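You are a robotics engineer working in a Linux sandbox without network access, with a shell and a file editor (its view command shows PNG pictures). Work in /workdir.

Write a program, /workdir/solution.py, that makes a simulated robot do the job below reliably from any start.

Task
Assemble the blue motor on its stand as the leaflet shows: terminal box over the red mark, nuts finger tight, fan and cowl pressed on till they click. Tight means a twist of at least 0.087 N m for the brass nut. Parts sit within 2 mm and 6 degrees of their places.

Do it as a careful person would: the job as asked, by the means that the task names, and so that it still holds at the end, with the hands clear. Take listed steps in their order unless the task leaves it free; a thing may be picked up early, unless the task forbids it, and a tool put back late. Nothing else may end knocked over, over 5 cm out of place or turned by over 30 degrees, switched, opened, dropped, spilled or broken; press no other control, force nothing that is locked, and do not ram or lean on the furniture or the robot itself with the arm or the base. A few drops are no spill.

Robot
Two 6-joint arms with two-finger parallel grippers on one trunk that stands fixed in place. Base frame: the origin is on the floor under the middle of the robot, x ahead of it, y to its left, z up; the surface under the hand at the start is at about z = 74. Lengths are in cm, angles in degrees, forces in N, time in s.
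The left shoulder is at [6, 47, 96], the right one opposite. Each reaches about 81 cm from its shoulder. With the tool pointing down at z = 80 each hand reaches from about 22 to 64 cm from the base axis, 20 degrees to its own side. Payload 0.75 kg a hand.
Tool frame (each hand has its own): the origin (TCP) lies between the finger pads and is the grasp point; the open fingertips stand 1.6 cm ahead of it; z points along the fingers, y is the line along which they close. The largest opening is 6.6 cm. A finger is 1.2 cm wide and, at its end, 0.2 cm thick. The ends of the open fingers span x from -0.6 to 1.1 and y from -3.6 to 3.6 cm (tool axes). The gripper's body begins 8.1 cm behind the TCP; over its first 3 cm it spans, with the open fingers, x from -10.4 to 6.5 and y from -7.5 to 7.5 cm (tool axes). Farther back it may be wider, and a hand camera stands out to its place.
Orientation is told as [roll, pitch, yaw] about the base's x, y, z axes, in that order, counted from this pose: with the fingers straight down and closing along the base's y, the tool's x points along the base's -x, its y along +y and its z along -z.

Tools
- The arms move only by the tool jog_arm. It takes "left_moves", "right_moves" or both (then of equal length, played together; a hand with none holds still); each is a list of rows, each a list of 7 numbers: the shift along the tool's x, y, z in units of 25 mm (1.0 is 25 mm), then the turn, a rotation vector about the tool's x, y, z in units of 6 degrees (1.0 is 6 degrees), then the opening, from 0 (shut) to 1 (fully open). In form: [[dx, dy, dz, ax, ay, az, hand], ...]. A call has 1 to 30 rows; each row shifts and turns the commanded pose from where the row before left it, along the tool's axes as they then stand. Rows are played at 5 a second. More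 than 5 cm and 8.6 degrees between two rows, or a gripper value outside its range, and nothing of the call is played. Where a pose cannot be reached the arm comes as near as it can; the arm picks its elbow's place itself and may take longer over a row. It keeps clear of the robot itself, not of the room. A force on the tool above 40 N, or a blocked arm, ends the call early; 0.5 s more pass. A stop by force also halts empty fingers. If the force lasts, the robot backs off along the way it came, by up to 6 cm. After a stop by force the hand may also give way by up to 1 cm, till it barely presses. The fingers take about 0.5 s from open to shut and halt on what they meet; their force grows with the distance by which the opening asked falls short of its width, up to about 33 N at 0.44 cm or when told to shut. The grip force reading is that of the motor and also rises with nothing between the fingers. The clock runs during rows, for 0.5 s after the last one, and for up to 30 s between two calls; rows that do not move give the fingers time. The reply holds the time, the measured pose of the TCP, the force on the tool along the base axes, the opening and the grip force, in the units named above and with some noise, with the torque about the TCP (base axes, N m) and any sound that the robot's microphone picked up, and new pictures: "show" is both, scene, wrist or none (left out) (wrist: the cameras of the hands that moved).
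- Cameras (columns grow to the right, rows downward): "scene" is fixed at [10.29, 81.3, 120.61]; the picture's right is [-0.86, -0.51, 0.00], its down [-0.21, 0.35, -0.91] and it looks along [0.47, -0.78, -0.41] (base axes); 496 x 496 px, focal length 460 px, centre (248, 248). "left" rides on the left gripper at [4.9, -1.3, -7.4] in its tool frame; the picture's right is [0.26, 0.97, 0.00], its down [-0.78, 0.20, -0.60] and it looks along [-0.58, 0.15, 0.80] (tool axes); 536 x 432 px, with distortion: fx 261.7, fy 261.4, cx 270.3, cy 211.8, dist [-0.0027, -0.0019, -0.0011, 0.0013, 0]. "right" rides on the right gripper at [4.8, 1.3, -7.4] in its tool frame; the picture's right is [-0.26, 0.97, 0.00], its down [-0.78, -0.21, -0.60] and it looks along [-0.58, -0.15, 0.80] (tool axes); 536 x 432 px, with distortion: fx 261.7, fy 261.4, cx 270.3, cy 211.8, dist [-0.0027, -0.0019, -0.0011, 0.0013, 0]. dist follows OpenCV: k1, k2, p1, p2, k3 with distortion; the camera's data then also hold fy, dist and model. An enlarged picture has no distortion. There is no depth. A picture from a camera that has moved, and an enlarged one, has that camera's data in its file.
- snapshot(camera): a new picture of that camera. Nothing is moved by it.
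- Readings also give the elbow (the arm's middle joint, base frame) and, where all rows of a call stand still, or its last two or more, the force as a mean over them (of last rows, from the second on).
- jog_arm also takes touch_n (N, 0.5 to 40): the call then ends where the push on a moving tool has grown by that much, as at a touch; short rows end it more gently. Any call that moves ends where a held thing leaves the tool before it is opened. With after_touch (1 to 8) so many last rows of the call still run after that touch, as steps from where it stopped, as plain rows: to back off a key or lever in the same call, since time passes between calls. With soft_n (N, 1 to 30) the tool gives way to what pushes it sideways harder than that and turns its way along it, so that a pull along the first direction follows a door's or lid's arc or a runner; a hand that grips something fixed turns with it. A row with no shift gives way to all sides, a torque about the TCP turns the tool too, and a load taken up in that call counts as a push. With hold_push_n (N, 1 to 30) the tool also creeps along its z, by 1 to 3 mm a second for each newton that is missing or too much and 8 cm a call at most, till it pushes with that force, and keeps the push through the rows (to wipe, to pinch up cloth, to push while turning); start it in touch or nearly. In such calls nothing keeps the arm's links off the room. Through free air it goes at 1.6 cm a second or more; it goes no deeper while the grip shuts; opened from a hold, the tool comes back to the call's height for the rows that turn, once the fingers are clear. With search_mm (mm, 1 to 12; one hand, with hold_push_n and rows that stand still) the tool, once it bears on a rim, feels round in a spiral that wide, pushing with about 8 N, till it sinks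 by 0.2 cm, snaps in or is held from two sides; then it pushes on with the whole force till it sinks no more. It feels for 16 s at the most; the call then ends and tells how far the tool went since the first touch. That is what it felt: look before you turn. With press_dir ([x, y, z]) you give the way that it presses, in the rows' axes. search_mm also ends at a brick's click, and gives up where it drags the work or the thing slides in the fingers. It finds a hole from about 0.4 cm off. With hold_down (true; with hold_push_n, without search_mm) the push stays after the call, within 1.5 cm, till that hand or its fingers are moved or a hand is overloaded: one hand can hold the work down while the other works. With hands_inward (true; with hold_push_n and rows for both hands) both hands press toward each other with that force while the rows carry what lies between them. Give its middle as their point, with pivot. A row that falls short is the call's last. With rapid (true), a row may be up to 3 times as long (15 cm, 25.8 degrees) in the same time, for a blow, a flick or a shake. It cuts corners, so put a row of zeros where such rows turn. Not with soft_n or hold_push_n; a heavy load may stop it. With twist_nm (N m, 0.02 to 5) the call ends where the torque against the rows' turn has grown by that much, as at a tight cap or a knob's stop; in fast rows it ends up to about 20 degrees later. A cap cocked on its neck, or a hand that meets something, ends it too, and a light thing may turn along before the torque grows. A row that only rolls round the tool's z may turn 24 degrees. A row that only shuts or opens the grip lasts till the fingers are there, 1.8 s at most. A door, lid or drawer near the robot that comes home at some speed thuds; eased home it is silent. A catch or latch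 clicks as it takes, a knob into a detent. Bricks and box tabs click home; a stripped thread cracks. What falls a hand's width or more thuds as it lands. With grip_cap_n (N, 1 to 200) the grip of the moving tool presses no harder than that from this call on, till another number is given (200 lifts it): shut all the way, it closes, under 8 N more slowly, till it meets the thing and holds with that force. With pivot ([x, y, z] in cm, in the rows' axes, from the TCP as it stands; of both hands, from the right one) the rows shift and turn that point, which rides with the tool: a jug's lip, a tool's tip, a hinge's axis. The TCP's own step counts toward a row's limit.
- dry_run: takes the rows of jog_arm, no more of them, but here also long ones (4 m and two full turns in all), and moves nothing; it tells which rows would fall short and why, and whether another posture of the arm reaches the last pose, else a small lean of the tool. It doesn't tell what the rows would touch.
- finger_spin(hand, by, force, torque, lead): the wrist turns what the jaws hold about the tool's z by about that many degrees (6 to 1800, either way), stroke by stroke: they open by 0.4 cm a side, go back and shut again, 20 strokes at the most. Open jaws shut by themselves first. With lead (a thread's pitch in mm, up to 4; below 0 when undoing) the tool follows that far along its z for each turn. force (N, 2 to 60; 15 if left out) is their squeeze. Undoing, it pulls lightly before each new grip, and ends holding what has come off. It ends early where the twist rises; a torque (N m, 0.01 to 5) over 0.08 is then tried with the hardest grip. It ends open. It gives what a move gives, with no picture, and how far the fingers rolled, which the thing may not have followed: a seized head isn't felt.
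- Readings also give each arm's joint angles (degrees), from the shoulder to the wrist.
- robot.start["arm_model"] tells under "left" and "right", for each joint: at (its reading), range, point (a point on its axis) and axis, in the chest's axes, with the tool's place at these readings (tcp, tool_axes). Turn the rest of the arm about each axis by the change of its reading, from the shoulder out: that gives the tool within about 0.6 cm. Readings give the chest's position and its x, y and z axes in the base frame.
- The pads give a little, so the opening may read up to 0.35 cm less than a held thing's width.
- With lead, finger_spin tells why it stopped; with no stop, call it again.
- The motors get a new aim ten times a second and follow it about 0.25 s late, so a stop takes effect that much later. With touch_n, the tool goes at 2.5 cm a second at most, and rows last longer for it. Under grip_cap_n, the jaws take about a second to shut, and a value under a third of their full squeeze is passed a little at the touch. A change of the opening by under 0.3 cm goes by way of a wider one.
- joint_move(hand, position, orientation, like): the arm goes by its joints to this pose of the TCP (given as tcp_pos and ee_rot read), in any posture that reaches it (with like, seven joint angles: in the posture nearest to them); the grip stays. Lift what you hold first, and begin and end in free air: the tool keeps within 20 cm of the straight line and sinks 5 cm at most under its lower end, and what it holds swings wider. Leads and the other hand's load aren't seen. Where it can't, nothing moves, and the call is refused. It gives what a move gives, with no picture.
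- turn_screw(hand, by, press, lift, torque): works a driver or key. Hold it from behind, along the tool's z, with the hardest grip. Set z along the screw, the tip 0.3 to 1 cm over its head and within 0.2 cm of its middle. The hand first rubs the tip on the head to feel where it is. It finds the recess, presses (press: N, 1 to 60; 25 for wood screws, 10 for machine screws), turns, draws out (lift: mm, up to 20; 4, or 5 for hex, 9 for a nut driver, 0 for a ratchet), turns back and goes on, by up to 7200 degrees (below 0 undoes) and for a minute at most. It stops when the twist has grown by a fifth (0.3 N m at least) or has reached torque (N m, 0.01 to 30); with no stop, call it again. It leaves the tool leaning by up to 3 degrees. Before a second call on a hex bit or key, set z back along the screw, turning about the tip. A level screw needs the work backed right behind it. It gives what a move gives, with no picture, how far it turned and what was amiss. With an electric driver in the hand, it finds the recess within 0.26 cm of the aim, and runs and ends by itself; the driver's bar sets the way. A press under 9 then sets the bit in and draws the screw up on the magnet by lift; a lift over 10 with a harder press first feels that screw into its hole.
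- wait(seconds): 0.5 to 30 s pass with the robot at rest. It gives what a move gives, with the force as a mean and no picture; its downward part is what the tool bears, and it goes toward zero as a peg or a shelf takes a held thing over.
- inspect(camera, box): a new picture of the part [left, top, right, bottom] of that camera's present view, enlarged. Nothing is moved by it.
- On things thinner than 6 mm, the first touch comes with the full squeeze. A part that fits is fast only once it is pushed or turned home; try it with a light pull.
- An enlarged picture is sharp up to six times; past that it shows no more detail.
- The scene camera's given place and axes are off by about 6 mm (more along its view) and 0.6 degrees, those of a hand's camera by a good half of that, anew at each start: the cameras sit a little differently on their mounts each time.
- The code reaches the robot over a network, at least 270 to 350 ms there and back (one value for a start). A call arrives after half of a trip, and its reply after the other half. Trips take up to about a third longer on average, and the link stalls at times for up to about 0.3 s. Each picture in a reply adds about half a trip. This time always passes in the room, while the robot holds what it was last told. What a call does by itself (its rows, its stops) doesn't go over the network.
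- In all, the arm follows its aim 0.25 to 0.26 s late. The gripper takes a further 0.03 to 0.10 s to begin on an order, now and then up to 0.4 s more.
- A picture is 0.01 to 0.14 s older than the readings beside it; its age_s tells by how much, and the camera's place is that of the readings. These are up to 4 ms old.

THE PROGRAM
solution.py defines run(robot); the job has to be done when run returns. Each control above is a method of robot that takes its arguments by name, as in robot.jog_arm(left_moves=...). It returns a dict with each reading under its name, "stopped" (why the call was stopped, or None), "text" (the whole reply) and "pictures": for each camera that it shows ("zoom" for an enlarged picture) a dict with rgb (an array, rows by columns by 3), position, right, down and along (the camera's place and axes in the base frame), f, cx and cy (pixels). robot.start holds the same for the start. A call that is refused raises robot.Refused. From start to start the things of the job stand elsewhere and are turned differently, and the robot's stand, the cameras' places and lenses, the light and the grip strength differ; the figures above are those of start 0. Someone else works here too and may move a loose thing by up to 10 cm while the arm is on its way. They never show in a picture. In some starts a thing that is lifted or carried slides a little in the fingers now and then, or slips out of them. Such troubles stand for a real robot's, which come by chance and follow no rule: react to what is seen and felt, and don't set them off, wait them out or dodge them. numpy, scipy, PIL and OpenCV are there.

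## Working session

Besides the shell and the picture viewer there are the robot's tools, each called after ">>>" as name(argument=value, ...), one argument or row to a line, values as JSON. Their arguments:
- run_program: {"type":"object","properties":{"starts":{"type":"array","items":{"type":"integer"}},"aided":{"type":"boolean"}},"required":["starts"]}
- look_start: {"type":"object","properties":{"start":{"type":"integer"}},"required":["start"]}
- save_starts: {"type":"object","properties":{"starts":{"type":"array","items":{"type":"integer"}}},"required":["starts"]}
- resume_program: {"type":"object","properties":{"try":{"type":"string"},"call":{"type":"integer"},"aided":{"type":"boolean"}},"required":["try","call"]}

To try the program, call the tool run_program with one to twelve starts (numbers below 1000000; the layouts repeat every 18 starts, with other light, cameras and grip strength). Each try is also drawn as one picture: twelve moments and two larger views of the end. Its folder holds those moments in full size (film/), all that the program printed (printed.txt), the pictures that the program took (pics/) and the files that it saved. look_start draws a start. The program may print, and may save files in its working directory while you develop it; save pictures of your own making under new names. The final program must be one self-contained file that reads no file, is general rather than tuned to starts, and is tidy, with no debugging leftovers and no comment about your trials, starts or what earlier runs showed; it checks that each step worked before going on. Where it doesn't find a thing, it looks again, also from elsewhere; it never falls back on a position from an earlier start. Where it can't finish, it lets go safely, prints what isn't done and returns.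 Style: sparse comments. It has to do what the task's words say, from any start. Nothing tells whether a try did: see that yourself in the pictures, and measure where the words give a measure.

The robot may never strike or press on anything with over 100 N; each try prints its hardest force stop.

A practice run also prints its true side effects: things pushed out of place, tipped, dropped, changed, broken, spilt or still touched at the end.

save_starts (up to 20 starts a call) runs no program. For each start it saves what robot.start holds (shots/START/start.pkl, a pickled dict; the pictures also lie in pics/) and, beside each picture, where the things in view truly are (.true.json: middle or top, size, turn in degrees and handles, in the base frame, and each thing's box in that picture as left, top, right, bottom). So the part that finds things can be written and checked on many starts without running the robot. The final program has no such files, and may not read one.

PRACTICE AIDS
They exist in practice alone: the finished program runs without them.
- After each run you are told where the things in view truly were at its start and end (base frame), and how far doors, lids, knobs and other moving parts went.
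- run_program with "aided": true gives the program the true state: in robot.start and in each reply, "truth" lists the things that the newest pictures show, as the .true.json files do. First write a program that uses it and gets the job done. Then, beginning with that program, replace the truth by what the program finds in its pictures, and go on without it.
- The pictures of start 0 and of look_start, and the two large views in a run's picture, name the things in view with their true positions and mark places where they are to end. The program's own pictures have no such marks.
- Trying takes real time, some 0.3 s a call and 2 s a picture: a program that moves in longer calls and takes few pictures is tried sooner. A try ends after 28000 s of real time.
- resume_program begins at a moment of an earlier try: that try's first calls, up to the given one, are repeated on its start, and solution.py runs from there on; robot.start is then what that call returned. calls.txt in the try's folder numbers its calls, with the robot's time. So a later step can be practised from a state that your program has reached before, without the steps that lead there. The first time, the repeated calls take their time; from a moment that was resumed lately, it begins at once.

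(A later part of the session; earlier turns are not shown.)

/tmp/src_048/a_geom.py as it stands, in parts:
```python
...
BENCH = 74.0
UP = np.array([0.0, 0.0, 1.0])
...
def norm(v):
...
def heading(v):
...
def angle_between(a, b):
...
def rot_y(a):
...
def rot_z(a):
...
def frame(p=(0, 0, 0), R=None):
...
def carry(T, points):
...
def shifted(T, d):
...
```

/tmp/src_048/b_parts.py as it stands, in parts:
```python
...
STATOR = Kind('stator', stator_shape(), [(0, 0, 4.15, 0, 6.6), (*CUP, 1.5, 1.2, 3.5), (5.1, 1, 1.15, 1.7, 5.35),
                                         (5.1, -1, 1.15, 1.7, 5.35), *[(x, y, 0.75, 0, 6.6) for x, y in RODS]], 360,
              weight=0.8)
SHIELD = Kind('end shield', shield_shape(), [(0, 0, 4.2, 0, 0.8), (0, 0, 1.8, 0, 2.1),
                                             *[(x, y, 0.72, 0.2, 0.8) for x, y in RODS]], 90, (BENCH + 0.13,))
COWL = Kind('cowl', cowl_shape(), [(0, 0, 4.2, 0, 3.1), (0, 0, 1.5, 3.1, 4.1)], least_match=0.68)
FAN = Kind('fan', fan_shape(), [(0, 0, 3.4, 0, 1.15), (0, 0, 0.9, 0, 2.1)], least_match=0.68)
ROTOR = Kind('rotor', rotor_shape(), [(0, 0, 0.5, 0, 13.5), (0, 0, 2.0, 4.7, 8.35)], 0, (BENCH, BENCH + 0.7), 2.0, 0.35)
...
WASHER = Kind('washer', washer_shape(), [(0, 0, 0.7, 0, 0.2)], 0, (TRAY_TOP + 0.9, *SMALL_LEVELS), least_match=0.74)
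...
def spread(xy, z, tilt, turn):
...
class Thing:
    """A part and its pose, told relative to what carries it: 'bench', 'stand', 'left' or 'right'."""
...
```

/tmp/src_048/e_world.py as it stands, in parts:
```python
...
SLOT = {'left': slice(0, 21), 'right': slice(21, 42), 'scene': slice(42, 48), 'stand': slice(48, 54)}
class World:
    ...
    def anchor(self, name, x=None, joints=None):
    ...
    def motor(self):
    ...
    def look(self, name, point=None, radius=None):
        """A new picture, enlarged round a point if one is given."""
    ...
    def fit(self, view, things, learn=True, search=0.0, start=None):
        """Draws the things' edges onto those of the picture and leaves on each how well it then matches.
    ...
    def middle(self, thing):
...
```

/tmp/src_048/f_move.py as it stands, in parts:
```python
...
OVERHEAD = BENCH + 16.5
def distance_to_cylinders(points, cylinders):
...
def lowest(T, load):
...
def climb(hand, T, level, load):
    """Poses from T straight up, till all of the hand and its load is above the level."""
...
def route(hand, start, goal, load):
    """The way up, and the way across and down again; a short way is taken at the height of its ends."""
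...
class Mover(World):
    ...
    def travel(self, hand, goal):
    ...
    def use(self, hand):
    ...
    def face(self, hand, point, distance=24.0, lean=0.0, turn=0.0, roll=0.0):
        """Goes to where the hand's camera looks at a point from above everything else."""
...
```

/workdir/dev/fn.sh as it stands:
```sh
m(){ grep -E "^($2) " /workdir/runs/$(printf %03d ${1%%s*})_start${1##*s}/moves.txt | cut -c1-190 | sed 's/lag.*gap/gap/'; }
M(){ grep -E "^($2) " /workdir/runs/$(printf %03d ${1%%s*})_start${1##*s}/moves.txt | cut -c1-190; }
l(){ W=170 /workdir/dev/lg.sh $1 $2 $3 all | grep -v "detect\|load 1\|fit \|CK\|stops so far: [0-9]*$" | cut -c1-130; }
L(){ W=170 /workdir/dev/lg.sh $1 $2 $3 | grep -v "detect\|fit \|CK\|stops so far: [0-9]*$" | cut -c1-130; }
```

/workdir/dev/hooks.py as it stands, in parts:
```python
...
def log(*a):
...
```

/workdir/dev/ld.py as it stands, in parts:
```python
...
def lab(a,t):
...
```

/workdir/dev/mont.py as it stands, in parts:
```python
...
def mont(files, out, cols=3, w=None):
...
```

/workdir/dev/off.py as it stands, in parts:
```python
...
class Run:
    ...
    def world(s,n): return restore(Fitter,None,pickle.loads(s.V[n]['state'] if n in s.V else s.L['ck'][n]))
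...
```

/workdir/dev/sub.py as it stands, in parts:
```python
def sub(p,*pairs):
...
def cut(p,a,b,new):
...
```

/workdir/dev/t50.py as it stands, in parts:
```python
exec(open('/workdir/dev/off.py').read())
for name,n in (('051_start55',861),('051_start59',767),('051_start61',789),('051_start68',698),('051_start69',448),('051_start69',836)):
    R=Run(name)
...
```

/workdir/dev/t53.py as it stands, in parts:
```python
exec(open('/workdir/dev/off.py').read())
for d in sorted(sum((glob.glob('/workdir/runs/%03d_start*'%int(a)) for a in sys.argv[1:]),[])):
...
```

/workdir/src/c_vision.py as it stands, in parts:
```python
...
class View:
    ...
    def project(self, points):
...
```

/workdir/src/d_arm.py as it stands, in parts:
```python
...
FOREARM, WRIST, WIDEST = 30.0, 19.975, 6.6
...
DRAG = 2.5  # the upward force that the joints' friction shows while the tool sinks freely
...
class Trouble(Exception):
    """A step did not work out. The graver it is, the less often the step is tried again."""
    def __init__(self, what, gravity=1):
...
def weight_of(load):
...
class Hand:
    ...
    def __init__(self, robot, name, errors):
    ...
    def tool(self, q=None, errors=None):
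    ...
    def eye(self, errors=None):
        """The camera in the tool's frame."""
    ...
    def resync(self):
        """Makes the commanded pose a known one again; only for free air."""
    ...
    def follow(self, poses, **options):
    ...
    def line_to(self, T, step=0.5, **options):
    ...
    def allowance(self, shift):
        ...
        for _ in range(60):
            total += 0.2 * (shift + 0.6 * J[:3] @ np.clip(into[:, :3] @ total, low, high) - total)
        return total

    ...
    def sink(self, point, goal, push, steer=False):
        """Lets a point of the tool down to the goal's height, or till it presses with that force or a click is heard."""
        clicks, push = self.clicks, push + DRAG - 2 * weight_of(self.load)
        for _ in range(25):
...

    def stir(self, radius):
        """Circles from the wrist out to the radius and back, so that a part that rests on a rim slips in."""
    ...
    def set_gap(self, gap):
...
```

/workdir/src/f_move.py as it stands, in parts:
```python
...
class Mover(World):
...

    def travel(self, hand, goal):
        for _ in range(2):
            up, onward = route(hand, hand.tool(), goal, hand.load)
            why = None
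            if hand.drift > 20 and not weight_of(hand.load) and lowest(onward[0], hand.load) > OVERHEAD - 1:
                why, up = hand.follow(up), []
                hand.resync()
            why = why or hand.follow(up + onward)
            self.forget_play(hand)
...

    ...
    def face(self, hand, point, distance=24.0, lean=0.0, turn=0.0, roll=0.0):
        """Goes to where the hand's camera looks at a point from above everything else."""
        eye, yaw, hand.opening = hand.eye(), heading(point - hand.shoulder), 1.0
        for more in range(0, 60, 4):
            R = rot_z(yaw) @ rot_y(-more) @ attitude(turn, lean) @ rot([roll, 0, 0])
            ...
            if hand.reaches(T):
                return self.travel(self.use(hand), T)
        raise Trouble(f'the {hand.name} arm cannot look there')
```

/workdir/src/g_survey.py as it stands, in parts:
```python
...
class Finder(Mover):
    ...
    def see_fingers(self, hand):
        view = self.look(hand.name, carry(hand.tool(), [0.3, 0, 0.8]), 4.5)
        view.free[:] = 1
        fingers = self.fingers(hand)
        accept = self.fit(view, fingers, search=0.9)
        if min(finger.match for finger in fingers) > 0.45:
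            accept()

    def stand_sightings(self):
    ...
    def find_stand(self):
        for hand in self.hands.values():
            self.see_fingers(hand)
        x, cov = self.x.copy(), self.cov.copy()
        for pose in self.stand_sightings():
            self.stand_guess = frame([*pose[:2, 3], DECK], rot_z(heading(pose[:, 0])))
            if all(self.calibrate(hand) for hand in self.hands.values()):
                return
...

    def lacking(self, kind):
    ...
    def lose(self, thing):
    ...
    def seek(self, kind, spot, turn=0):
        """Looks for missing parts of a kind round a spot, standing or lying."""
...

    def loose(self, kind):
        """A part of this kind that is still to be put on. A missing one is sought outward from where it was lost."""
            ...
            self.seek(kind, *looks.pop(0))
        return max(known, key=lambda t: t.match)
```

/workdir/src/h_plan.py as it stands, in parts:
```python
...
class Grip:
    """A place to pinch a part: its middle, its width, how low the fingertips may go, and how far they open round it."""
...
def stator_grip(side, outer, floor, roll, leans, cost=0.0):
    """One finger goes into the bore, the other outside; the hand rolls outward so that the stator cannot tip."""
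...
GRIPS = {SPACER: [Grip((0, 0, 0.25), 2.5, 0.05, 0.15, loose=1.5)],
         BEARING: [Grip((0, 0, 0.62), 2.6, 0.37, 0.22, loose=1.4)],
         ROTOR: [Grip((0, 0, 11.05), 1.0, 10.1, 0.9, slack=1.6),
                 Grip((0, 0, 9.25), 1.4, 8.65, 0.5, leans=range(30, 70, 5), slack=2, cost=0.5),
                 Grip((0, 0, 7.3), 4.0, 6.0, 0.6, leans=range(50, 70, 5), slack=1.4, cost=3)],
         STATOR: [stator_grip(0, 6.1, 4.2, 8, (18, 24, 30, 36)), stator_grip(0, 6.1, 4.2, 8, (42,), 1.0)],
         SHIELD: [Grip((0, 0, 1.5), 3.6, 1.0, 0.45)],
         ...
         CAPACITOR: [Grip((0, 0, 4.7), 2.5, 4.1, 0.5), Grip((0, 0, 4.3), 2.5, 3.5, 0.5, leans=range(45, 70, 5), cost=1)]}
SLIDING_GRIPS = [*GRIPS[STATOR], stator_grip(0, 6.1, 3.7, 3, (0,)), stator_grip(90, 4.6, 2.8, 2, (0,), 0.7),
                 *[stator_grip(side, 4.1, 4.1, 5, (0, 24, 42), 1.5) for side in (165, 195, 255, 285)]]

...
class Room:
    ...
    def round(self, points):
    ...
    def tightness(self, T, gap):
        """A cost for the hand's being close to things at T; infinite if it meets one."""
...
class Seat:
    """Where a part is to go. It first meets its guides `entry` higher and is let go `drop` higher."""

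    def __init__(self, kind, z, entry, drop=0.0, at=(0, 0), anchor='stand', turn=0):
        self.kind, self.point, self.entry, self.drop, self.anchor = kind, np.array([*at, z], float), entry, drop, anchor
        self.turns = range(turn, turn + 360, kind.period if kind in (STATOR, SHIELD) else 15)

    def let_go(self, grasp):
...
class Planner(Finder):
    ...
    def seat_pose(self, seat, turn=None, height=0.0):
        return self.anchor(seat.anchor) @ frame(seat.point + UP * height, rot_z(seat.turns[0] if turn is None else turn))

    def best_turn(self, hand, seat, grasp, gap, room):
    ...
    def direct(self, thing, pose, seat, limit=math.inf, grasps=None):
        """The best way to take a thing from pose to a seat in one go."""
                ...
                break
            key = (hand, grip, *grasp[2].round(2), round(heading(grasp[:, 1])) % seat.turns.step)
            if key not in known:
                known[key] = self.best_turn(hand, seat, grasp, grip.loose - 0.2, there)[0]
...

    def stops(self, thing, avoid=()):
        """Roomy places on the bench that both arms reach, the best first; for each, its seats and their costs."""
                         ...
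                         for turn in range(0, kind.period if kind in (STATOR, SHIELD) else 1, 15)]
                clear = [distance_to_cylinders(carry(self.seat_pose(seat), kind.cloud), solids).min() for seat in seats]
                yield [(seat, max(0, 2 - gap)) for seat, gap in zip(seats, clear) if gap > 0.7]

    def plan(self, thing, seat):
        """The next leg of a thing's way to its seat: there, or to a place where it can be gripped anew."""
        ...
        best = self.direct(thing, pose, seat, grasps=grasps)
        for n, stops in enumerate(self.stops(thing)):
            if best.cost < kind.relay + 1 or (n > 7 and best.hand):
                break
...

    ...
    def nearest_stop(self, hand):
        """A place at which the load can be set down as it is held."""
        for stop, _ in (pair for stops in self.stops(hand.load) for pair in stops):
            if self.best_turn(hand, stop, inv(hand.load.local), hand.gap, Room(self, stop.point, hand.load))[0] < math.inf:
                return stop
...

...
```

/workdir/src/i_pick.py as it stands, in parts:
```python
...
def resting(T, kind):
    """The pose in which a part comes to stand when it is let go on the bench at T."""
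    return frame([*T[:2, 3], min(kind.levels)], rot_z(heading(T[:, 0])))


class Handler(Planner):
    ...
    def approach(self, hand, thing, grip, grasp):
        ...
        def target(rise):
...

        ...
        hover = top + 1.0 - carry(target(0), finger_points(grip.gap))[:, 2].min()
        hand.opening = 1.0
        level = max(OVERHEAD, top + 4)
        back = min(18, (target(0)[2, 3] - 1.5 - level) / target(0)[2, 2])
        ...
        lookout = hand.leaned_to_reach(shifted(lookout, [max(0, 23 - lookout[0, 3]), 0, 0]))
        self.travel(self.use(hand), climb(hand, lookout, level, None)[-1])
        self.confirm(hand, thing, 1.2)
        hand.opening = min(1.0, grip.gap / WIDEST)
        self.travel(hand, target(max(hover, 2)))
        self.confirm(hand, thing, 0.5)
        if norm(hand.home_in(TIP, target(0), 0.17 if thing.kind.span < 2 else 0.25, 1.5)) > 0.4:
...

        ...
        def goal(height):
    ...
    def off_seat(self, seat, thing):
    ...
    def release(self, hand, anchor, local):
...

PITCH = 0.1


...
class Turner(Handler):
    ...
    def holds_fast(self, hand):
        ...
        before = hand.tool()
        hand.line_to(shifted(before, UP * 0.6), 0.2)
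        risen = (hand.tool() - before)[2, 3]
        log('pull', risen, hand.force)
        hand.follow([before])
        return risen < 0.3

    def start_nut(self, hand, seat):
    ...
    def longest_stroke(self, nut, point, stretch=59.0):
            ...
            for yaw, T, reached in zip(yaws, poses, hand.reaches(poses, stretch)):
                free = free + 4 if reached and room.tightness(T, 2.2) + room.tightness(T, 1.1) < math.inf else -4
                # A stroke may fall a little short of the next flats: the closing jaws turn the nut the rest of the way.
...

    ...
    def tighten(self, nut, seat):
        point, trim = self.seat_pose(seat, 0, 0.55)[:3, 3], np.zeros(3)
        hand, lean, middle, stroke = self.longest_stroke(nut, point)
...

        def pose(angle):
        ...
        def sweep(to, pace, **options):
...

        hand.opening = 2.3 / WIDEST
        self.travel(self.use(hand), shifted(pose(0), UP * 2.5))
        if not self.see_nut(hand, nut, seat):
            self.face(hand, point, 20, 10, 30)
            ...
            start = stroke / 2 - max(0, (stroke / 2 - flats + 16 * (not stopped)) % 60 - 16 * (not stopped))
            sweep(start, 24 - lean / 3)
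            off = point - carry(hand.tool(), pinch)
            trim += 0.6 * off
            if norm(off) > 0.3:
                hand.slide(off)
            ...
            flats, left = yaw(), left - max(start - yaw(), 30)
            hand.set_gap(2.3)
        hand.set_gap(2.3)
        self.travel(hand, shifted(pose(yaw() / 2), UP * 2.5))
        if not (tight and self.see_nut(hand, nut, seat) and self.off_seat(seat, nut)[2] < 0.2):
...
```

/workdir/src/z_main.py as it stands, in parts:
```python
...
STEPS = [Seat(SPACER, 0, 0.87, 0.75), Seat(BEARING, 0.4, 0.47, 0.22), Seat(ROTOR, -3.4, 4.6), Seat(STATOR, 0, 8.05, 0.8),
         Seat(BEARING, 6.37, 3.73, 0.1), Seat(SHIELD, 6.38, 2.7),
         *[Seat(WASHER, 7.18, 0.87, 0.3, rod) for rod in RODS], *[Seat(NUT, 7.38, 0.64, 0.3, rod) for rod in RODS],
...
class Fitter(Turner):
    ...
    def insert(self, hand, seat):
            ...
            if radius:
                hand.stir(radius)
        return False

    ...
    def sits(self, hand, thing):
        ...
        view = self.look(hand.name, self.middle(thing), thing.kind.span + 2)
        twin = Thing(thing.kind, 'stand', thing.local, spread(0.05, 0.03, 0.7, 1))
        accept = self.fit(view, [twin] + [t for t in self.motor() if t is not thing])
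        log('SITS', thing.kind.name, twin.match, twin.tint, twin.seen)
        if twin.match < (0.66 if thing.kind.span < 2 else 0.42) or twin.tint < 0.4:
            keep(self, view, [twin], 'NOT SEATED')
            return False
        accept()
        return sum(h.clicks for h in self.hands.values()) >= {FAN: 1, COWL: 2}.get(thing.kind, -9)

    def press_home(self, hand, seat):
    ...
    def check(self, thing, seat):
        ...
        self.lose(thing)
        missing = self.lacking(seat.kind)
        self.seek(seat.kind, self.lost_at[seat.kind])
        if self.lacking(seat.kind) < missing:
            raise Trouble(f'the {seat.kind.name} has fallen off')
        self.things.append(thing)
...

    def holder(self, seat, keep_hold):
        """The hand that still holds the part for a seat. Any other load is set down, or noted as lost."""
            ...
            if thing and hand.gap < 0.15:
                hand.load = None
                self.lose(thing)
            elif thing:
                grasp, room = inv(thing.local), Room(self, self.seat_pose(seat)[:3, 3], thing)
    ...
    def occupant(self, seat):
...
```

View /tmp/a.png

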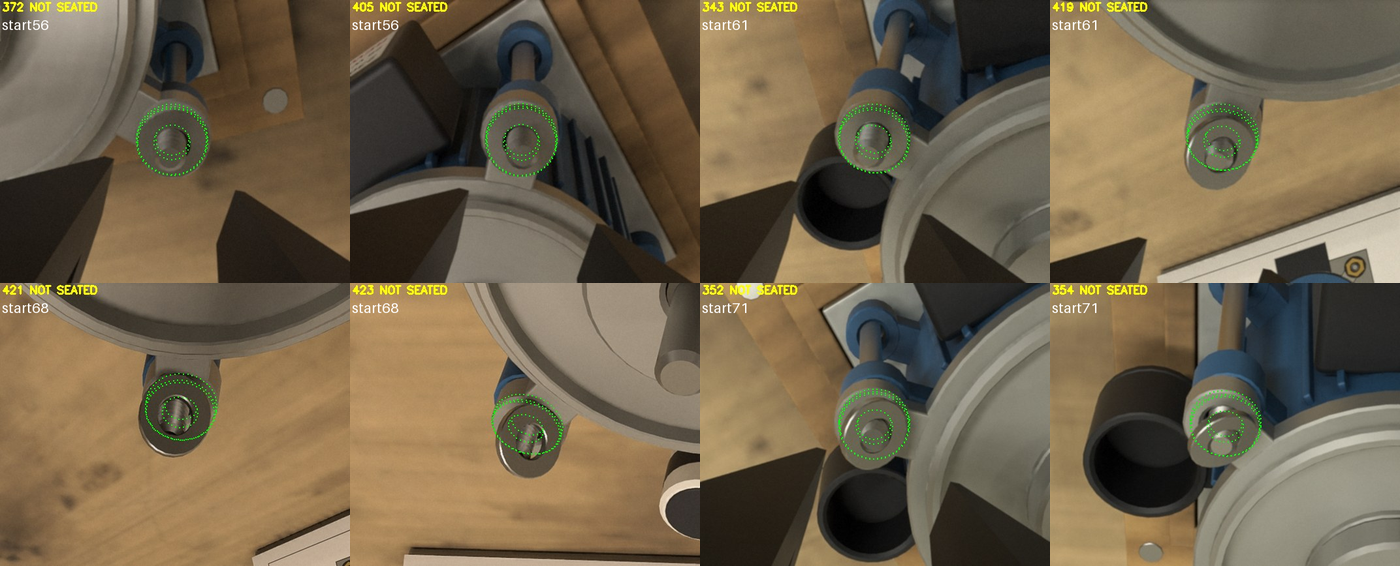

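```bash
cd /workdir && grep -n "^class Kind" -A14 src/b_parts.py && python - <<'E'
exec(open('/workdir/dev/sub.py').read())
# fingers open only after the climb
sub('f_move.py','''    def travel(self, hand, goal):
        for _ in range(2):
            up, onward = route(hand, hand.tool(), goal, hand.load)
            why = None
            if hand.drift > 20 and not weight_of(hand.load) and lowest(onward[0], hand.load) > OVERHEAD - 1:
                why, up = hand.follow(up), []
                hand.resync()
''','''    def travel(self, hand, goal, gap=None):
        """Goes up, across and down to the goal. The fingers take a new gap only once they are up and clear."""
        for _ in range(2):
            up, onward = route(hand, hand.tool(), goal, hand.load)
            stale = hand.drift > 20 and not weight_of(hand.load) and lowest(onward[0], hand.load) > OVERHEAD - 1
            why = None
            if up and (gap or stale):
                why, up = hand.follow(up), []
            if stale and not why:
                hand.resync()
            if gap and not why:
                hand.opening = min(1.0, gap / WIDEST)
''',
'''        eye, yaw, hand.opening = hand.eye(), heading(point - hand.shoulder), 1.0
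''','''        eye, yaw = hand.eye(), heading(point - hand.shoulder)
''','''return self.travel(self.use(hand), T)''','''return self.travel(self.use(hand), T, None if hand.load else WIDEST)''')
sub('i_pick.py','''        hand.opening = 1.0
        level =''','''        level =''',
'''climb(hand, lookout, level, None)[-1])
''','''climb(hand, lookout, level, None)[-1], WIDEST)
''','''        hand.opening = min(1.0, grip.gap / WIDEST)
        self.travel(hand, target(max(hover, 2)))
''','''        self.travel(hand, target(max(hover, 2)), grip.gap)
''','''        hand.opening = 2.3 / WIDEST
        self.travel(self.use(hand), shifted(pose(0), UP * 2.5))
''','''        self.travel(self.use(hand), shifted(pose(0), UP * 2.5), ROUND_NUT)
''',
'''PITCH = 0.1
''','''PITCH, ROUND_NUT = 0.1, 2.1
''',
'''        hand.line_to(shifted(before, UP * 0.6), 0.2)
        risen = (hand.tool() - before)[2, 3]
        log('pull', risen, hand.force)
        hand.follow([before])
        return risen < 0.3
''','''        hand.line_to(shifted(before, UP * 0.5), 0.2)
        log('pull', (hand.tool() - before)[2, 3], hand.force)
        fast = (hand.tool() - before)[2, 3] < 0.27 or hand.force[2] < -7.5
        hand.follow([before])
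        return fast
''',
'''self.seat_pose(seat, 0, 0.55)[:3, 3], np.zeros(3)''','''self.seat_pose(seat, 0, 0.62)[:3, 3], np.zeros(3)''',
'''            sweep(start, 24 - lean / 3)
            off = point - carry(hand.tool(), pinch)
            trim += 0.6 * off
''','''            if sweep(start, 24 - lean / 3):
                break
            off = point - carry(hand.tool(), pinch)
            trim = np.clip(trim + 0.6 * off, [-0.5, -0.5, -0.05], 0.5)
''',
'''            hand.set_gap(2.3)
        hand.set_gap(2.3)
''','''            hand.set_gap(ROUND_NUT)
        hand.set_gap(ROUND_NUT)
''','room.tightness(T, 2.2)','room.tightness(T, ROUND_NUT)',
'''    """The pose in which a part comes to stand when it is let go on the bench at T."""
''','''    """The pose in which a part comes to rest when it is let go on the bench at T."""
    if abs(T[2, 2]) < 0.5:
        return frame([*T[:2, 3], BENCH + kind.lying], rot_z(heading(T[:, 2])) @ rot_y(90))
''')
sub('g_survey.py','''        view = self.look(hand.name, carry(hand.tool(), [0.3, 0, 0.8]), 4.5)
        view.free[:] = 1
        fingers = self.fingers(hand)
        accept = self.fit(view, fingers, search=0.9)
        if min(finger.match for finger in fingers) > 0.45:
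            accept()
''','''        """Learns how the camera sits on the hand from where it shows the fingertips."""
        view, best = self.look(hand.name, carry(hand.tool(), [0.3, 0, 0.8]), 4.5), (0.62, None)
        view.free[:] = 1
        for depth, order in product(np.linspace(-1.6, 1.6, 9), (1, -1)):
            fingers, start = self.fingers(hand)[::order], np.zeros(len(self.x))
            start[SLOT[hand.name]][6:9] = depth * hand.mount[:3, 2]
            accept = self.fit(view, fingers, search=0.9, start=start)
            match = min(finger.match for finger in fingers)
            best = (match, accept) if match > best[0] else best
        log('fingers', hand.name, best[0])
        if best[1]:
            best[1]()
        return best[1] is not None
''','''        for hand in self.hands.values():
            self.see_fingers(hand)
''','''        for hand in self.hands.values():
            for y in (30, 20, 40):
                if self.see_fingers(hand):
                    break
                self.face(hand, np.array([45, -y * hand.side, BENCH]), 34)
''')
sub('d_arm.py','''            total += 0.2 * (shift + 0.6 * J[:3] @ np.clip(into[:, :3] @ total, low, high) - total)
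''','''            total += 0.2 * (shift + np.clip(0.6 * J[:3] @ np.clip(into[:, :3] @ total, low, high), -0.9, 0.9) - total)
''','push + DRAG - 2 * weight_of(self.load)','push + DRAG - 5 * weight_of(self.load)')
sub('z_main.py','''                hand.stir(radius)
        return False''','''                hand.stir(radius * (1 + hand.grip.point[2] / 10))
        return False''')
sub('h_plan.py','''STATOR: [stator_grip(0, 6.1, 4.2, 8, (18, 24, 30, 36)), stator_grip(0, 6.1, 4.2, 8, (42,), 1.0)],''',
'''STATOR: [stator_grip(0, 6.1, 4.2, 8, (18, 24, 30)), stator_grip(0, 6.1, 4.2, 8, (36, 42), 9)],''',
'''SLIDING_GRIPS = [*GRIPS[STATOR], stator_grip(0, 6.1, 3.7, 3, (0,)), stator_grip(90, 4.6, 2.8, 2, (0,), 0.7),
                 *[''','''SLIDING_GRIPS = [*GRIPS[STATOR], stator_grip(0, 6.1, 4.2, 8, (36, 42), 0.5), stator_grip(0, 6.1, 3.7, 3, (0,)),
                 stator_grip(90, 4.6, 2.8, 2, (0,), 0.7),
                 *[''',
'''slack=1.4, cost=3)],''','''slack=1.4, cost=3),
                 Grip((0, 0, 6.55), 4.0, 0, 0.35, range(0, 360, 8), range(70, 140, 10), slack=1.1, cost=2)],''',
'''    def __init__(self, kind, z, entry, drop=0.0, at=(0, 0), anchor='stand', turn=0):
        self.kind, self.point, self.entry, self.drop, self.anchor = kind, np.array([*at, z], float), entry, drop, anchor
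        self.turns = range(turn, turn + 360, kind.period if kind in (STATOR, SHIELD) else 15)
''','''    def __init__(self, kind, z, entry, drop=0.0, at=(0, 0), anchor='stand', turn=0, lie=np.eye(4)):
        self.kind, self.point, self.entry, self.drop, self.anchor = kind, np.array([*at, z], float), entry, drop, anchor
        self.turns = range(turn, turn + 360, 360 if lie[2, 2] < 1 else kind.period if kind in (STATOR, SHIELD) else 15)
        self.lie = lie
''',
'''        return self.anchor(seat.anchor) @ frame(seat.point + UP * height, rot_z(seat.turns[0] if turn is None else turn))
''','''        turn = seat.turns[0] if turn is None else turn
        return self.anchor(seat.anchor) @ frame(seat.point + UP * height, rot_z(turn)) @ seat.lie
''',
'''            key = (hand, grip, *grasp[2].round(2), round(heading(grasp[:, 1])) % seat.turns.step)
''','''            key = (hand, grip, *(seat.lie @ grasp)[2].round(2), round(heading(seat.lie @ grasp[:, 1])) % seat.turns.step)
''',
'''    def stops(self, thing, avoid=()):''','''    def stops(self, thing, avoid=(), lying=False):''',
'''                clear = [distance_to_cylinders(carry(self.seat_pose(seat), kind.cloud), solids).min() for seat in seats]
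''','''                if lying:
                    R = rot_z(-heading(self.pose(thing)[:, 2])) @ self.pose(thing)[:3, :3]
                    lie = frame([-kind.height / 2, 0, 0], rot_y(90 - angle_between(R[:, 2], UP)) @ R)
                    seats = [Seat(kind, BENCH + kind.lying, 0.3, 0, grid[i, :2], 'bench', turn, lie) for turn in range(90, 271, 30)]
                clear = [distance_to_cylinders(carry(self.seat_pose(seat), kind.cloud), solids).min() for seat in seats]
''',
'''        for n, stops in enumerate(self.stops(thing)):
''','''        for n, stops in enumerate(self.stops(thing, lying=kind is ROTOR and pose[2, 2] < 0.5)):
''',
'''        for stop, _ in (pair for stops in self.stops(hand.load) for pair in stops):
''','''        lying = hand.load.kind is ROTOR and self.pose(hand.load)[2, 2] < 0.5
        for stop, _ in (pair for stops in self.stops(hand.load, lying=lying) for pair in stops):
''')
E
head -16 src/a_geom.py
```

```text
125:class Kind:
126-    """A sort of part. Its bulk is a list of upright cylinders: x, y, radius, z from, z to.
127-
128-    It may stand at any of its levels, the usual one first, or lie with its axis `lying` above one.
129-    """
130-
131-    def __init__(self, name, shape, bulk, period=0, levels=(BENCH,), lying=None, weight=0.0, least_match=0.57):
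132-        self.name, self.shape, self.period, self.levels, self.lying = name, shape, period, levels, lying
133-        self.bulk, self.weight, self.least_match = np.array(bulk, float), weight, least_match
134-        self.radius = float(max(np.hypot(x, y) + r for x, y, r, _, _ in bulk))
135-        self.height = float(self.bulk[:, 4].max())
136-        self.span = math.hypot(self.radius, self.height / 2)
137-        self.relay = 2.5 if self.span > 2 and name != 'rotor' else 12
138-        self.cloud = np.concatenate([ring(r, z, int(5 + 4 * r)) + [x, y, 0] for x, y, r, z0, z1 in bulk
139-                                     for z in np.linspace(z0, z1, int(2 + (z1 - z0) / 2))])
"""Assembles the induction motor on its stand. Lengths are in cm, angles in degrees."""
import heapq
import math
import re
from collections import namedtuple
from contextlib import suppress

import cv2
import numpy as np
from scipy.linalg import block_diag
from scipy.spatial import ConvexHull
from scipy.spatial.transform import Rotation

BENCH = 74.0
UP = np.array([0.0, 0.0, 1.0])
```

```bash
cd /workdir && python - <<'E'
exec(open('/workdir/dev/sub.py').read())
sub('a_geom.py','from contextlib import suppress\n','from contextlib import suppress\nfrom itertools import product\n')
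sub('h_plan.py','''        for n, stops in enumerate(self.stops(thing, lying=kind is ROTOR and pose[2, 2] < 0.5)):
            if best.cost < kind.relay + 1 or (n > 7 and best.hand):
                break
            for stop, extra in stops:
                first = self.direct(thing, pose, stop, best.cost - kind.relay - extra, grasps)
                if first.hand:
                    cost = kind.relay + extra + first.cost
''','''        lying = kind is ROTOR and pose[2, 2] < 0.5
        relay = 5 if lying else kind.relay
        for n, stops in enumerate(self.stops(thing, lying=lying)):
            if best.cost < relay + 1 or (n > 7 and best.hand):
                break
            for stop, extra in stops:
                first = self.direct(thing, pose, stop, best.cost - relay - extra, grasps)
                if first.hand:
                    cost = relay + extra + first.cost
''')
E
cat > dev/t54.py <<'E'
exec(open('/workdir/dev/off.py').read())
for name in ('048_start36','051_start63','051_start55'):
    R=Run(name); n=max(R.L['ck']) if name[-2:]=='36' else 205 if name[-2:]=='63' else min(k for k in R.L['ck'] if k>120)
    w=R.world(n)
    if name[-2:]=='63':
        w.things.append(Thing(ROTOR,'bench',frame([54.33,-7.93,76],rot_z(-14.3)@rot_y(90))))
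    t=[t for t in w.things if t.kind is ROTOR][0]
    for leg in range(3):
        t0=time.time()
        try: p=w.plan(t,STEPS[2])
        except Trouble as e: print(name,e,time.time()-t0); break
        T=w.pose(t)@p.grasp
        print(name,'%.1f'%p.cost,p.hand.name,GRIPS[ROTOR].index(p.grip),'toolz',T[:3,2].round(2),'y',T[:3,1].round(2),p.seat.point.round(1),p.seat.turns[0],'%.1fs'%(time.time()-t0))
        if p.seat is STEPS[2]: break
        t.local=resting(w.seat_pose(p.seat),ROTOR)
E
python dev/t54.py
```

```text
048_start36 40.8 left 3 toolz [ 0.64 -0.   -0.77] y [-0.77 -0.01 -0.64] [40.8  6.  76. ] 90 3.2s
048_start36 12.5 left 1 toolz [-0.   -0.57 -0.82] y [-1.  0.  0.] [ 0.   0.  -3.4] 0 3.4s
051_start63 36.1 right 3 toolz [ 0.57  0.22 -0.79] y [0.23 0.89 0.41] [26.7  6.  76. ] 90 1.7s
051_start63 13.3 left 1 toolz [-0.21 -0.57 -0.79] y [-0.97  0.    0.26] [ 0.   0.  -3.4] 0 2.2s
051_start55 12.2 left 1 toolz [ 0.05 -0.58 -0.82] y [-1.   -0.09  0.  ] [ 0.   0.  -3.4] 0 2.4s
```

```bash
cd /workdir && python - <<'E'
exec(open('/workdir/dev/sub.py').read())
sub('z_main.py','''                hand.load = None
                self.lose(thing)
            elif thing:''','''                self.let_slip(hand, seat)
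            elif thing:''',
'''    def holder(self, seat, keep_hold):''','''    def let_slip(self, hand, seat):
        """Accounts for a load that has left the fingers: it is on its guides, or has to be found again."""
        thing, off = hand.load, self.off_seat(seat, hand.load)
        if thing.kind is seat.kind and norm(off[:2]) < 1.5:
            return self.release(hand, 'stand', frame(seat.point, rot_z(seat.turns[0])))
        hand.load = None
        self.lose(thing)
        self.recover(thing.kind, 2)

    def holder(self, seat, keep_hold):''',
'''        missing = self.lacking(seat.kind)
        self.seek(seat.kind, self.lost_at[seat.kind])
        if self.lacking(seat.kind) < missing:
''','''        if self.recover(seat.kind, 4):
''',
'''        twin = Thing(thing.kind, 'stand', thing.local, spread(0.05, 0.03, 0.7, 1))
        accept = self.fit(view, [twin] + [t for t in self.motor() if t is not thing])
        log('SITS', thing.kind.name, twin.match, twin.tint, twin.seen)
        if twin.match < (0.66 if thing.kind.span < 2 else 0.42) or twin.tint < 0.4:
            keep(self, view, [twin], 'NOT SEATED')
            return False
        accept()
        return sum(h.clicks for h in self.hands.values()) >= {FAN: 1, COWL: 2}.get(thing.kind, -9)
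''','''        # A washer may hang halfway down its rod; the nut takes it along.
        for hang in (0, 0.2, 0.4) if thing.kind is WASHER else (0,):
            twin = Thing(thing.kind, 'stand', shifted(thing.local, UP * hang), spread(0.05, 0.03 + hang / 5, 0.7 + 30 * hang, 1))
            accept = self.fit(view, [twin] + [t for t in self.motor() if t is not thing])
            log('SITS', thing.kind.name, hang, twin.match, twin.tint, twin.seen)
            if twin.match > (0.66 if thing.kind.span < 2 else 0.42) and twin.tint > 0.4:
                accept()
                return sum(h.clicks for h in self.hands.values()) >= {FAN: 1, COWL: 2}.get(thing.kind, -9)
        keep(self, view, [twin], 'NOT SEATED')
        return False
''')
cut('g_survey.py','''    def loose(self, kind):''','''        return max(known, key=lambda t: t.match)''','''    def recover(self, kind, most=None):
        """Seeks a missing part outward from where it was lost, with so many looks at most; True if one is found."""
        (low, high), missing = self.bench, self.lacking(kind)
        usual = np.mean(self.trays, 0)[[0, 1, 3]] if self.trays and kind.span < 2 else self.pose(self.stand)[:3, 3]
        near = self.lost_at.get(kind, usual)
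        grid = [np.array([x, y, BENCH]) for x in np.arange(low[0] + 6, high[0] + 6, 14)
                for y in np.arange(low[1], high[1] + 10, 16)]
        for look in [(near, 0), (near, 50), *[(spot, 0) for spot in sorted(grid, key=lambda spot: norm(spot - near))]][:most]:
            self.seek(kind, *look)
            if self.lacking(kind) < missing:
                return True
        return False

    def loose(self, kind):
        """A part of this kind that is still to be put on."""
        while not (known := [t for t in self.things if t.kind is kind and t.anchor == 'bench']):
            if not self.recover(kind):
                raise Trouble(f'the {kind.name} was not found', 5)
''')
sub('b_parts.py','''[(0, 0, 4.2, 0, 0.8), (0, 0, 1.8, 0, 2.1),''','''[(0, 0, 4.2, 0, 0.8), (0, 0, 3.88, 0, 1.1), (0, 0, 1.8, 0, 2.1),''')
E
tail -12 src/g_survey.py
cat > dev/t55.py <<'E'
exec(open('/workdir/dev/off.py').read())
import re
def keep(*a): pass
for d in sorted(sum((glob.glob('/workdir/runs/%03d_start*'%int(a)) for a in sys.argv[1:]),[])):
    ls=[l for l in open(d+'/log.txt') if ' SITS washer' in l and float(l.split()[3])<0.66]
    if not ls: continue
    R=Run(d.split('/')[-1])
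    for l in ls:
        n=int(l.split()[0]); w=R.world(n); v=R.view(w,n); out=[]
        thing=w.occupant(STEPS[w.done])
        for hang in (0,0.2,0.4):
            twin = Thing(thing.kind, 'stand', shifted(thing.local, UP * hang), spread(0.05, 0.03 + hang / 5, 0.7 + 30 * hang, 1))
            x,c=w.x.copy(),w.cov.copy()
            w.fit(v, [twin] + [t for t in w.motor() if t is not thing])(); w.x[:]=x; w.cov=c
            out.append('%.2f z%.2f t%.0f'%(twin.match,twin.local[2,3]-thing.local[2,3],angle_between(twin.local[:3,2],UP)))
        print(d[-11:],n,' | '.join(out))
E
python dev/t55.py 48 51
```

```text
        for look in [(near, 0), (near, 50), *[(spot, 0) for spot in sorted(grid, key=lambda spot: norm(spot - near))]][:most]:
            self.seek(kind, *look)
            if self.lacking(kind) < missing:
                return True
        return False

    def loose(self, kind):
        """A part of this kind that is still to be put on."""
        while not (known := [t for t in self.things if t.kind is kind and t.anchor == 'bench']):
            if not self.recover(kind):
                raise Trouble(f'the {kind.name} was not found', 5)
        return max(known, key=lambda t: t.match)
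048_start42 381 0.24 z-0.00 t0 | 0.32 z0.18 t10 | 0.25 z0.38 t17
048_start42 399 0.36 z0.01 t0 | 0.48 z0.16 t8 | 0.22 z0.35 t12
048_start42 418 0.46 z0.01 t1 | 0.46 z0.15 t10 | 0.31 z0.34 t19
048_start42 422 0.40 z-0.01 t0 | 0.48 z0.11 t13 | 0.34 z0.28 t6
048_start42 463 0.59 z0.01 t1 | 0.68 z0.14 t4 | 0.49 z0.26 t24
048_start42 477 0.60 z0.00 t1 | 0.67 z0.12 t4 | 0.43 z0.26 t23
048_start42 492 0.59 z0.01 t1 | 0.68 z0.13 t5 | 0.45 z0.22 t23
048_start42 520 0.56 z-0.01 t0 | 0.59 z0.16 t12 | 0.39 z0.30 t22
048_start42 535 0.60 z-0.01 t0 | 0.60 z0.13 t10 | 0.22 z0.39 t12
048_start42 550 0.54 z-0.01 t0 | 0.58 z0.14 t8 | 0.36 z0.31 t21
048_start46 494 0.54 z-0.01 t0 | 0.43 z0.11 t11 | 0.16 z0.47 t19
048_start46 509 0.59 z0.00 t0 | 0.56 z0.07 t0 | 0.16 z0.47 t13
048_start46 524 0.63 z0.00 t0 | 0.61 z0.06 t0 | 0.16 z0.43 t15
048_start49 419 0.56 z0.00 t0 | 0.69 z0.15 t9 | 0.43 z0.27 t22
048_start49 433 0.53 z-0.00 t0 | 0.61 z0.15 t8 | 0.35 z0.29 t21
048_start49 447 0.62 z0.00 t0 | 0.72 z0.13 t7 | 0.49 z0.27 t17
048_start49 481 0.64 z-0.01 t0 | 0.63 z0.10 t2 | 0.14 z0.45 t9
048_start49 528 0.63 z0.00 t0 | 0.62 z0.14 t1 | 0.60 z0.20 t2
051_start56 372 0.65 z0.01 t0 | 0.67 z0.19 t1 | 0.66 z0.28 t3
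051_start56 405 0.61 z0.01 t0 | 0.66 z0.19 t1 | 0.66 z0.28 t1
051_start56 436 0.43 z-0.02 t0 | 0.43 z0.11 t10 | 0.38 z0.43 t23
051_start56 438 0.47 z-0.02 t0 | 0.43 z0.13 t11 | 0.43 z0.15 t12
051_start56 449 0.43 z-0.03 t0 | 0.41 z0.09 t14 | 0.25 z0.33 t16
051_start56 453 0.50 z-0.03 t0 | 0.49 z0.11 t12 | 0.24 z0.34 t6
051_start56 464 0.39 z-0.02 t0 | 0.44 z0.11 t17 | 0.39 z0.12 t16
051_start56 466 0.50 z-0.02 t1 | 0.55 z0.10 t14 | 0.37 z0.43 t13
051_start61 343 0.66 z0.00 t1 | 0.76 z0.11 t7 | 0.48 z0.23 t21
051_start61 419 0.29 z-0.02 t0 | 0.42 z0.17 t9 | 0.91 z0.49 t30
051_start61 423 0.40 z-0.01 t0 | 0.41 z0.16 t7 | 0.84 z0.41 t31
051_start68 421 0.46 z-0.01 t0 | 0.57 z0.30 t6 | 0.58 z0.37 t4
051_start68 423 0.42 z-0.03 t0 | 0.46 z0.07 t9 | 0.45 z0.39 t16
051_start68 445 0.43 z-0.02 t0 | 0.28 z0.17 t9 | 0.52 z0.39 t8
051_start68 449 0.43 z-0.01 t0 | 0.42 z0.12 t2 | 0.48 z0.40 t4
051_start68 468 0.44 z-0.02 t0 | 0.32 z0.15 t6 | 0.47 z0.37 t10
051_start68 470 0.40 z-0.00 t0 | 0.43 z0.22 t17 | 0.44 z0.41 t8
051_start71 352 0.39 z-0.01 t0 | 0.70 z0.30 t15 | 0.85 z0.47 t27
051_start71 354 0.35 z-0.01 t0 | 0.38 z0.20 t7 | 0.61 z0.43 t22
```

```bash
cd /workdir && cat > dev/t56.py <<'E'
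exec(open('/workdir/dev/off.py').read())
ims=[]
for name,ns in (('051_start56',(436,438,449,466)),('051_start68',(421,445,449,470))):
    R=Run(name)
    for n in ns:
        w=R.world(n); v=R.view(w,n); thing=w.occupant(STEPS[w.done]); c=v.project(w.middle(thing)).astype(int); r=int(1.3*v.f/norm(v.pose[:3,3]-w.middle(thing)))
        ims.append(lab(cv2.resize(v.rgb[max(0,c[1]-r):c[1]+r,max(0,c[0]-r):c[0]+r],(300,300)),'%s %d'%(name[-2:],n)))
mont(ims,'/tmp/a.png',4,300)
E
python dev/t56.py; . dev/fn.sh; l 51s68 408 445 | cut -c1-64 | tail -42 | tr '\n' ';'; grep -n "def washer_shape" -A4 src/b_parts.py
```

```text
408    load 0 0 0.96 0.95 0.78;408 taken [ 0.13  0.04 -0.14 -0.16 -1.73  0.4 ] [ 3.5 -5.9 -4.5];408 bring inf 30;411    load 0 0 0.91 0.75 0.76;411    off [ 0.23 -0.11 -0.81] [-0.15 -0.26 -0.01] 0.80;412    off [0.12 0.01 0.08] [-0.59 -0.5   0.08] 1.90;413    load 0 0 0.90 0.71 0.76;413    off [ 0.12  0.07 -0.64] [-0.64 -0.77  0.02] 1.90;414    off [ 0.01 -0.02 -0.16] [-0.68 -0.75  0.04] 1.00;415    off [-0.08  0.   -0.18] [-0.47 -0.61  0.03] 3.00;416    off [-0.01  0.    0.13] [-0.65 -0.74 -0.05] 0.50;417    load 0 0 0.89 0.67 0.75;417    off [ 0.03  0.06 -0.11] [-0.47 -0.85 -0.05] 0.50;418    off [0.04 0.02 0.44] [-0.52 -0.84 -0.08] 2.00;418 down [-0.04  0.02  0.63] 0.30;421 SITS washer 0.46 0.86 0.80;423 SITS washer 0.42 0.87 0.80;425    off [-0.69  0.23 -4.51] [0. 0. 0.] -1.16;426    off [-0.11  0.01 -1.32] [-0.59 -0.4  -0.23] -0.60;427    off [ 0.13  0.03 -0.37] [-0.75 -0.52 -0.23] -1.50;428    off [0.24 0.01 0.35] [-0.71 -0.57 -0.22] -1.30;429    off [ 0.32  0.08 -0.6 ] [-1.02 -0.8   0.04] -4.80;430    off [-0.14  0.02 -1.12] [ 0.23  0.13 -0.15] 0.70;431    off [-0.01 -0.   -0.54] [ 0.02 -0.01 -0.17] 0.20;432    off [-0.2  -0.02 -0.64] [ 0.49  0.38 -0.31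] 0.90;433    off [ 0.09 -0.04  0.26] [-0.02 -0.04 -0.38] 0.10;433    sink [ 0.02 -0.09 -1.04] [  8.3 -10.5   0.1];434    sink [ 0.03 -0.12 -0.78] [  9.4 -12.5   2.4];435    sink [-0.05 -0.04 -0.9 ] [ 0.9 -1.9  2.3];436    sink [-0.15  0.12 -0.91] [ 5.2 -6.   5.5];437    sink [-0.02 -0.05 -0.47] [ 6.9 -7.5  5.4];438    sink [-0.04 -0.03 -0.45] [ 4.6 -5.1  6.6];439    sink [ 0.01 -0.11 -0.35] [ 1.2 -0.7  6. ];440    sink [ 0.02 -0.12 -0.35] [-9.  12.3  4.9];441    sink [-0.   -0.09 -0.34] [-9.5 13.8  6.7];442    sink [-0.14 -0.01 -0.43] [-12.4  17.2   5.6];443    sink [-0.16 -0.   -0.43] [-3.8  6.6  7.4];445 SITS washer 0.42 0.85 0.81;82:def washer_shape():
83-    s = Shape(0.08).turned([(0.68, 0.025, 0.3), (0.68, 0.175, 0.5), (0.655, 0.2), (0.345, 0.2), (0.32, 0.175, 0),
84-                            (0.32, 0.025, 0.4)])
85-    return s.paint('grey', 0.53, 0.24)
86-
```

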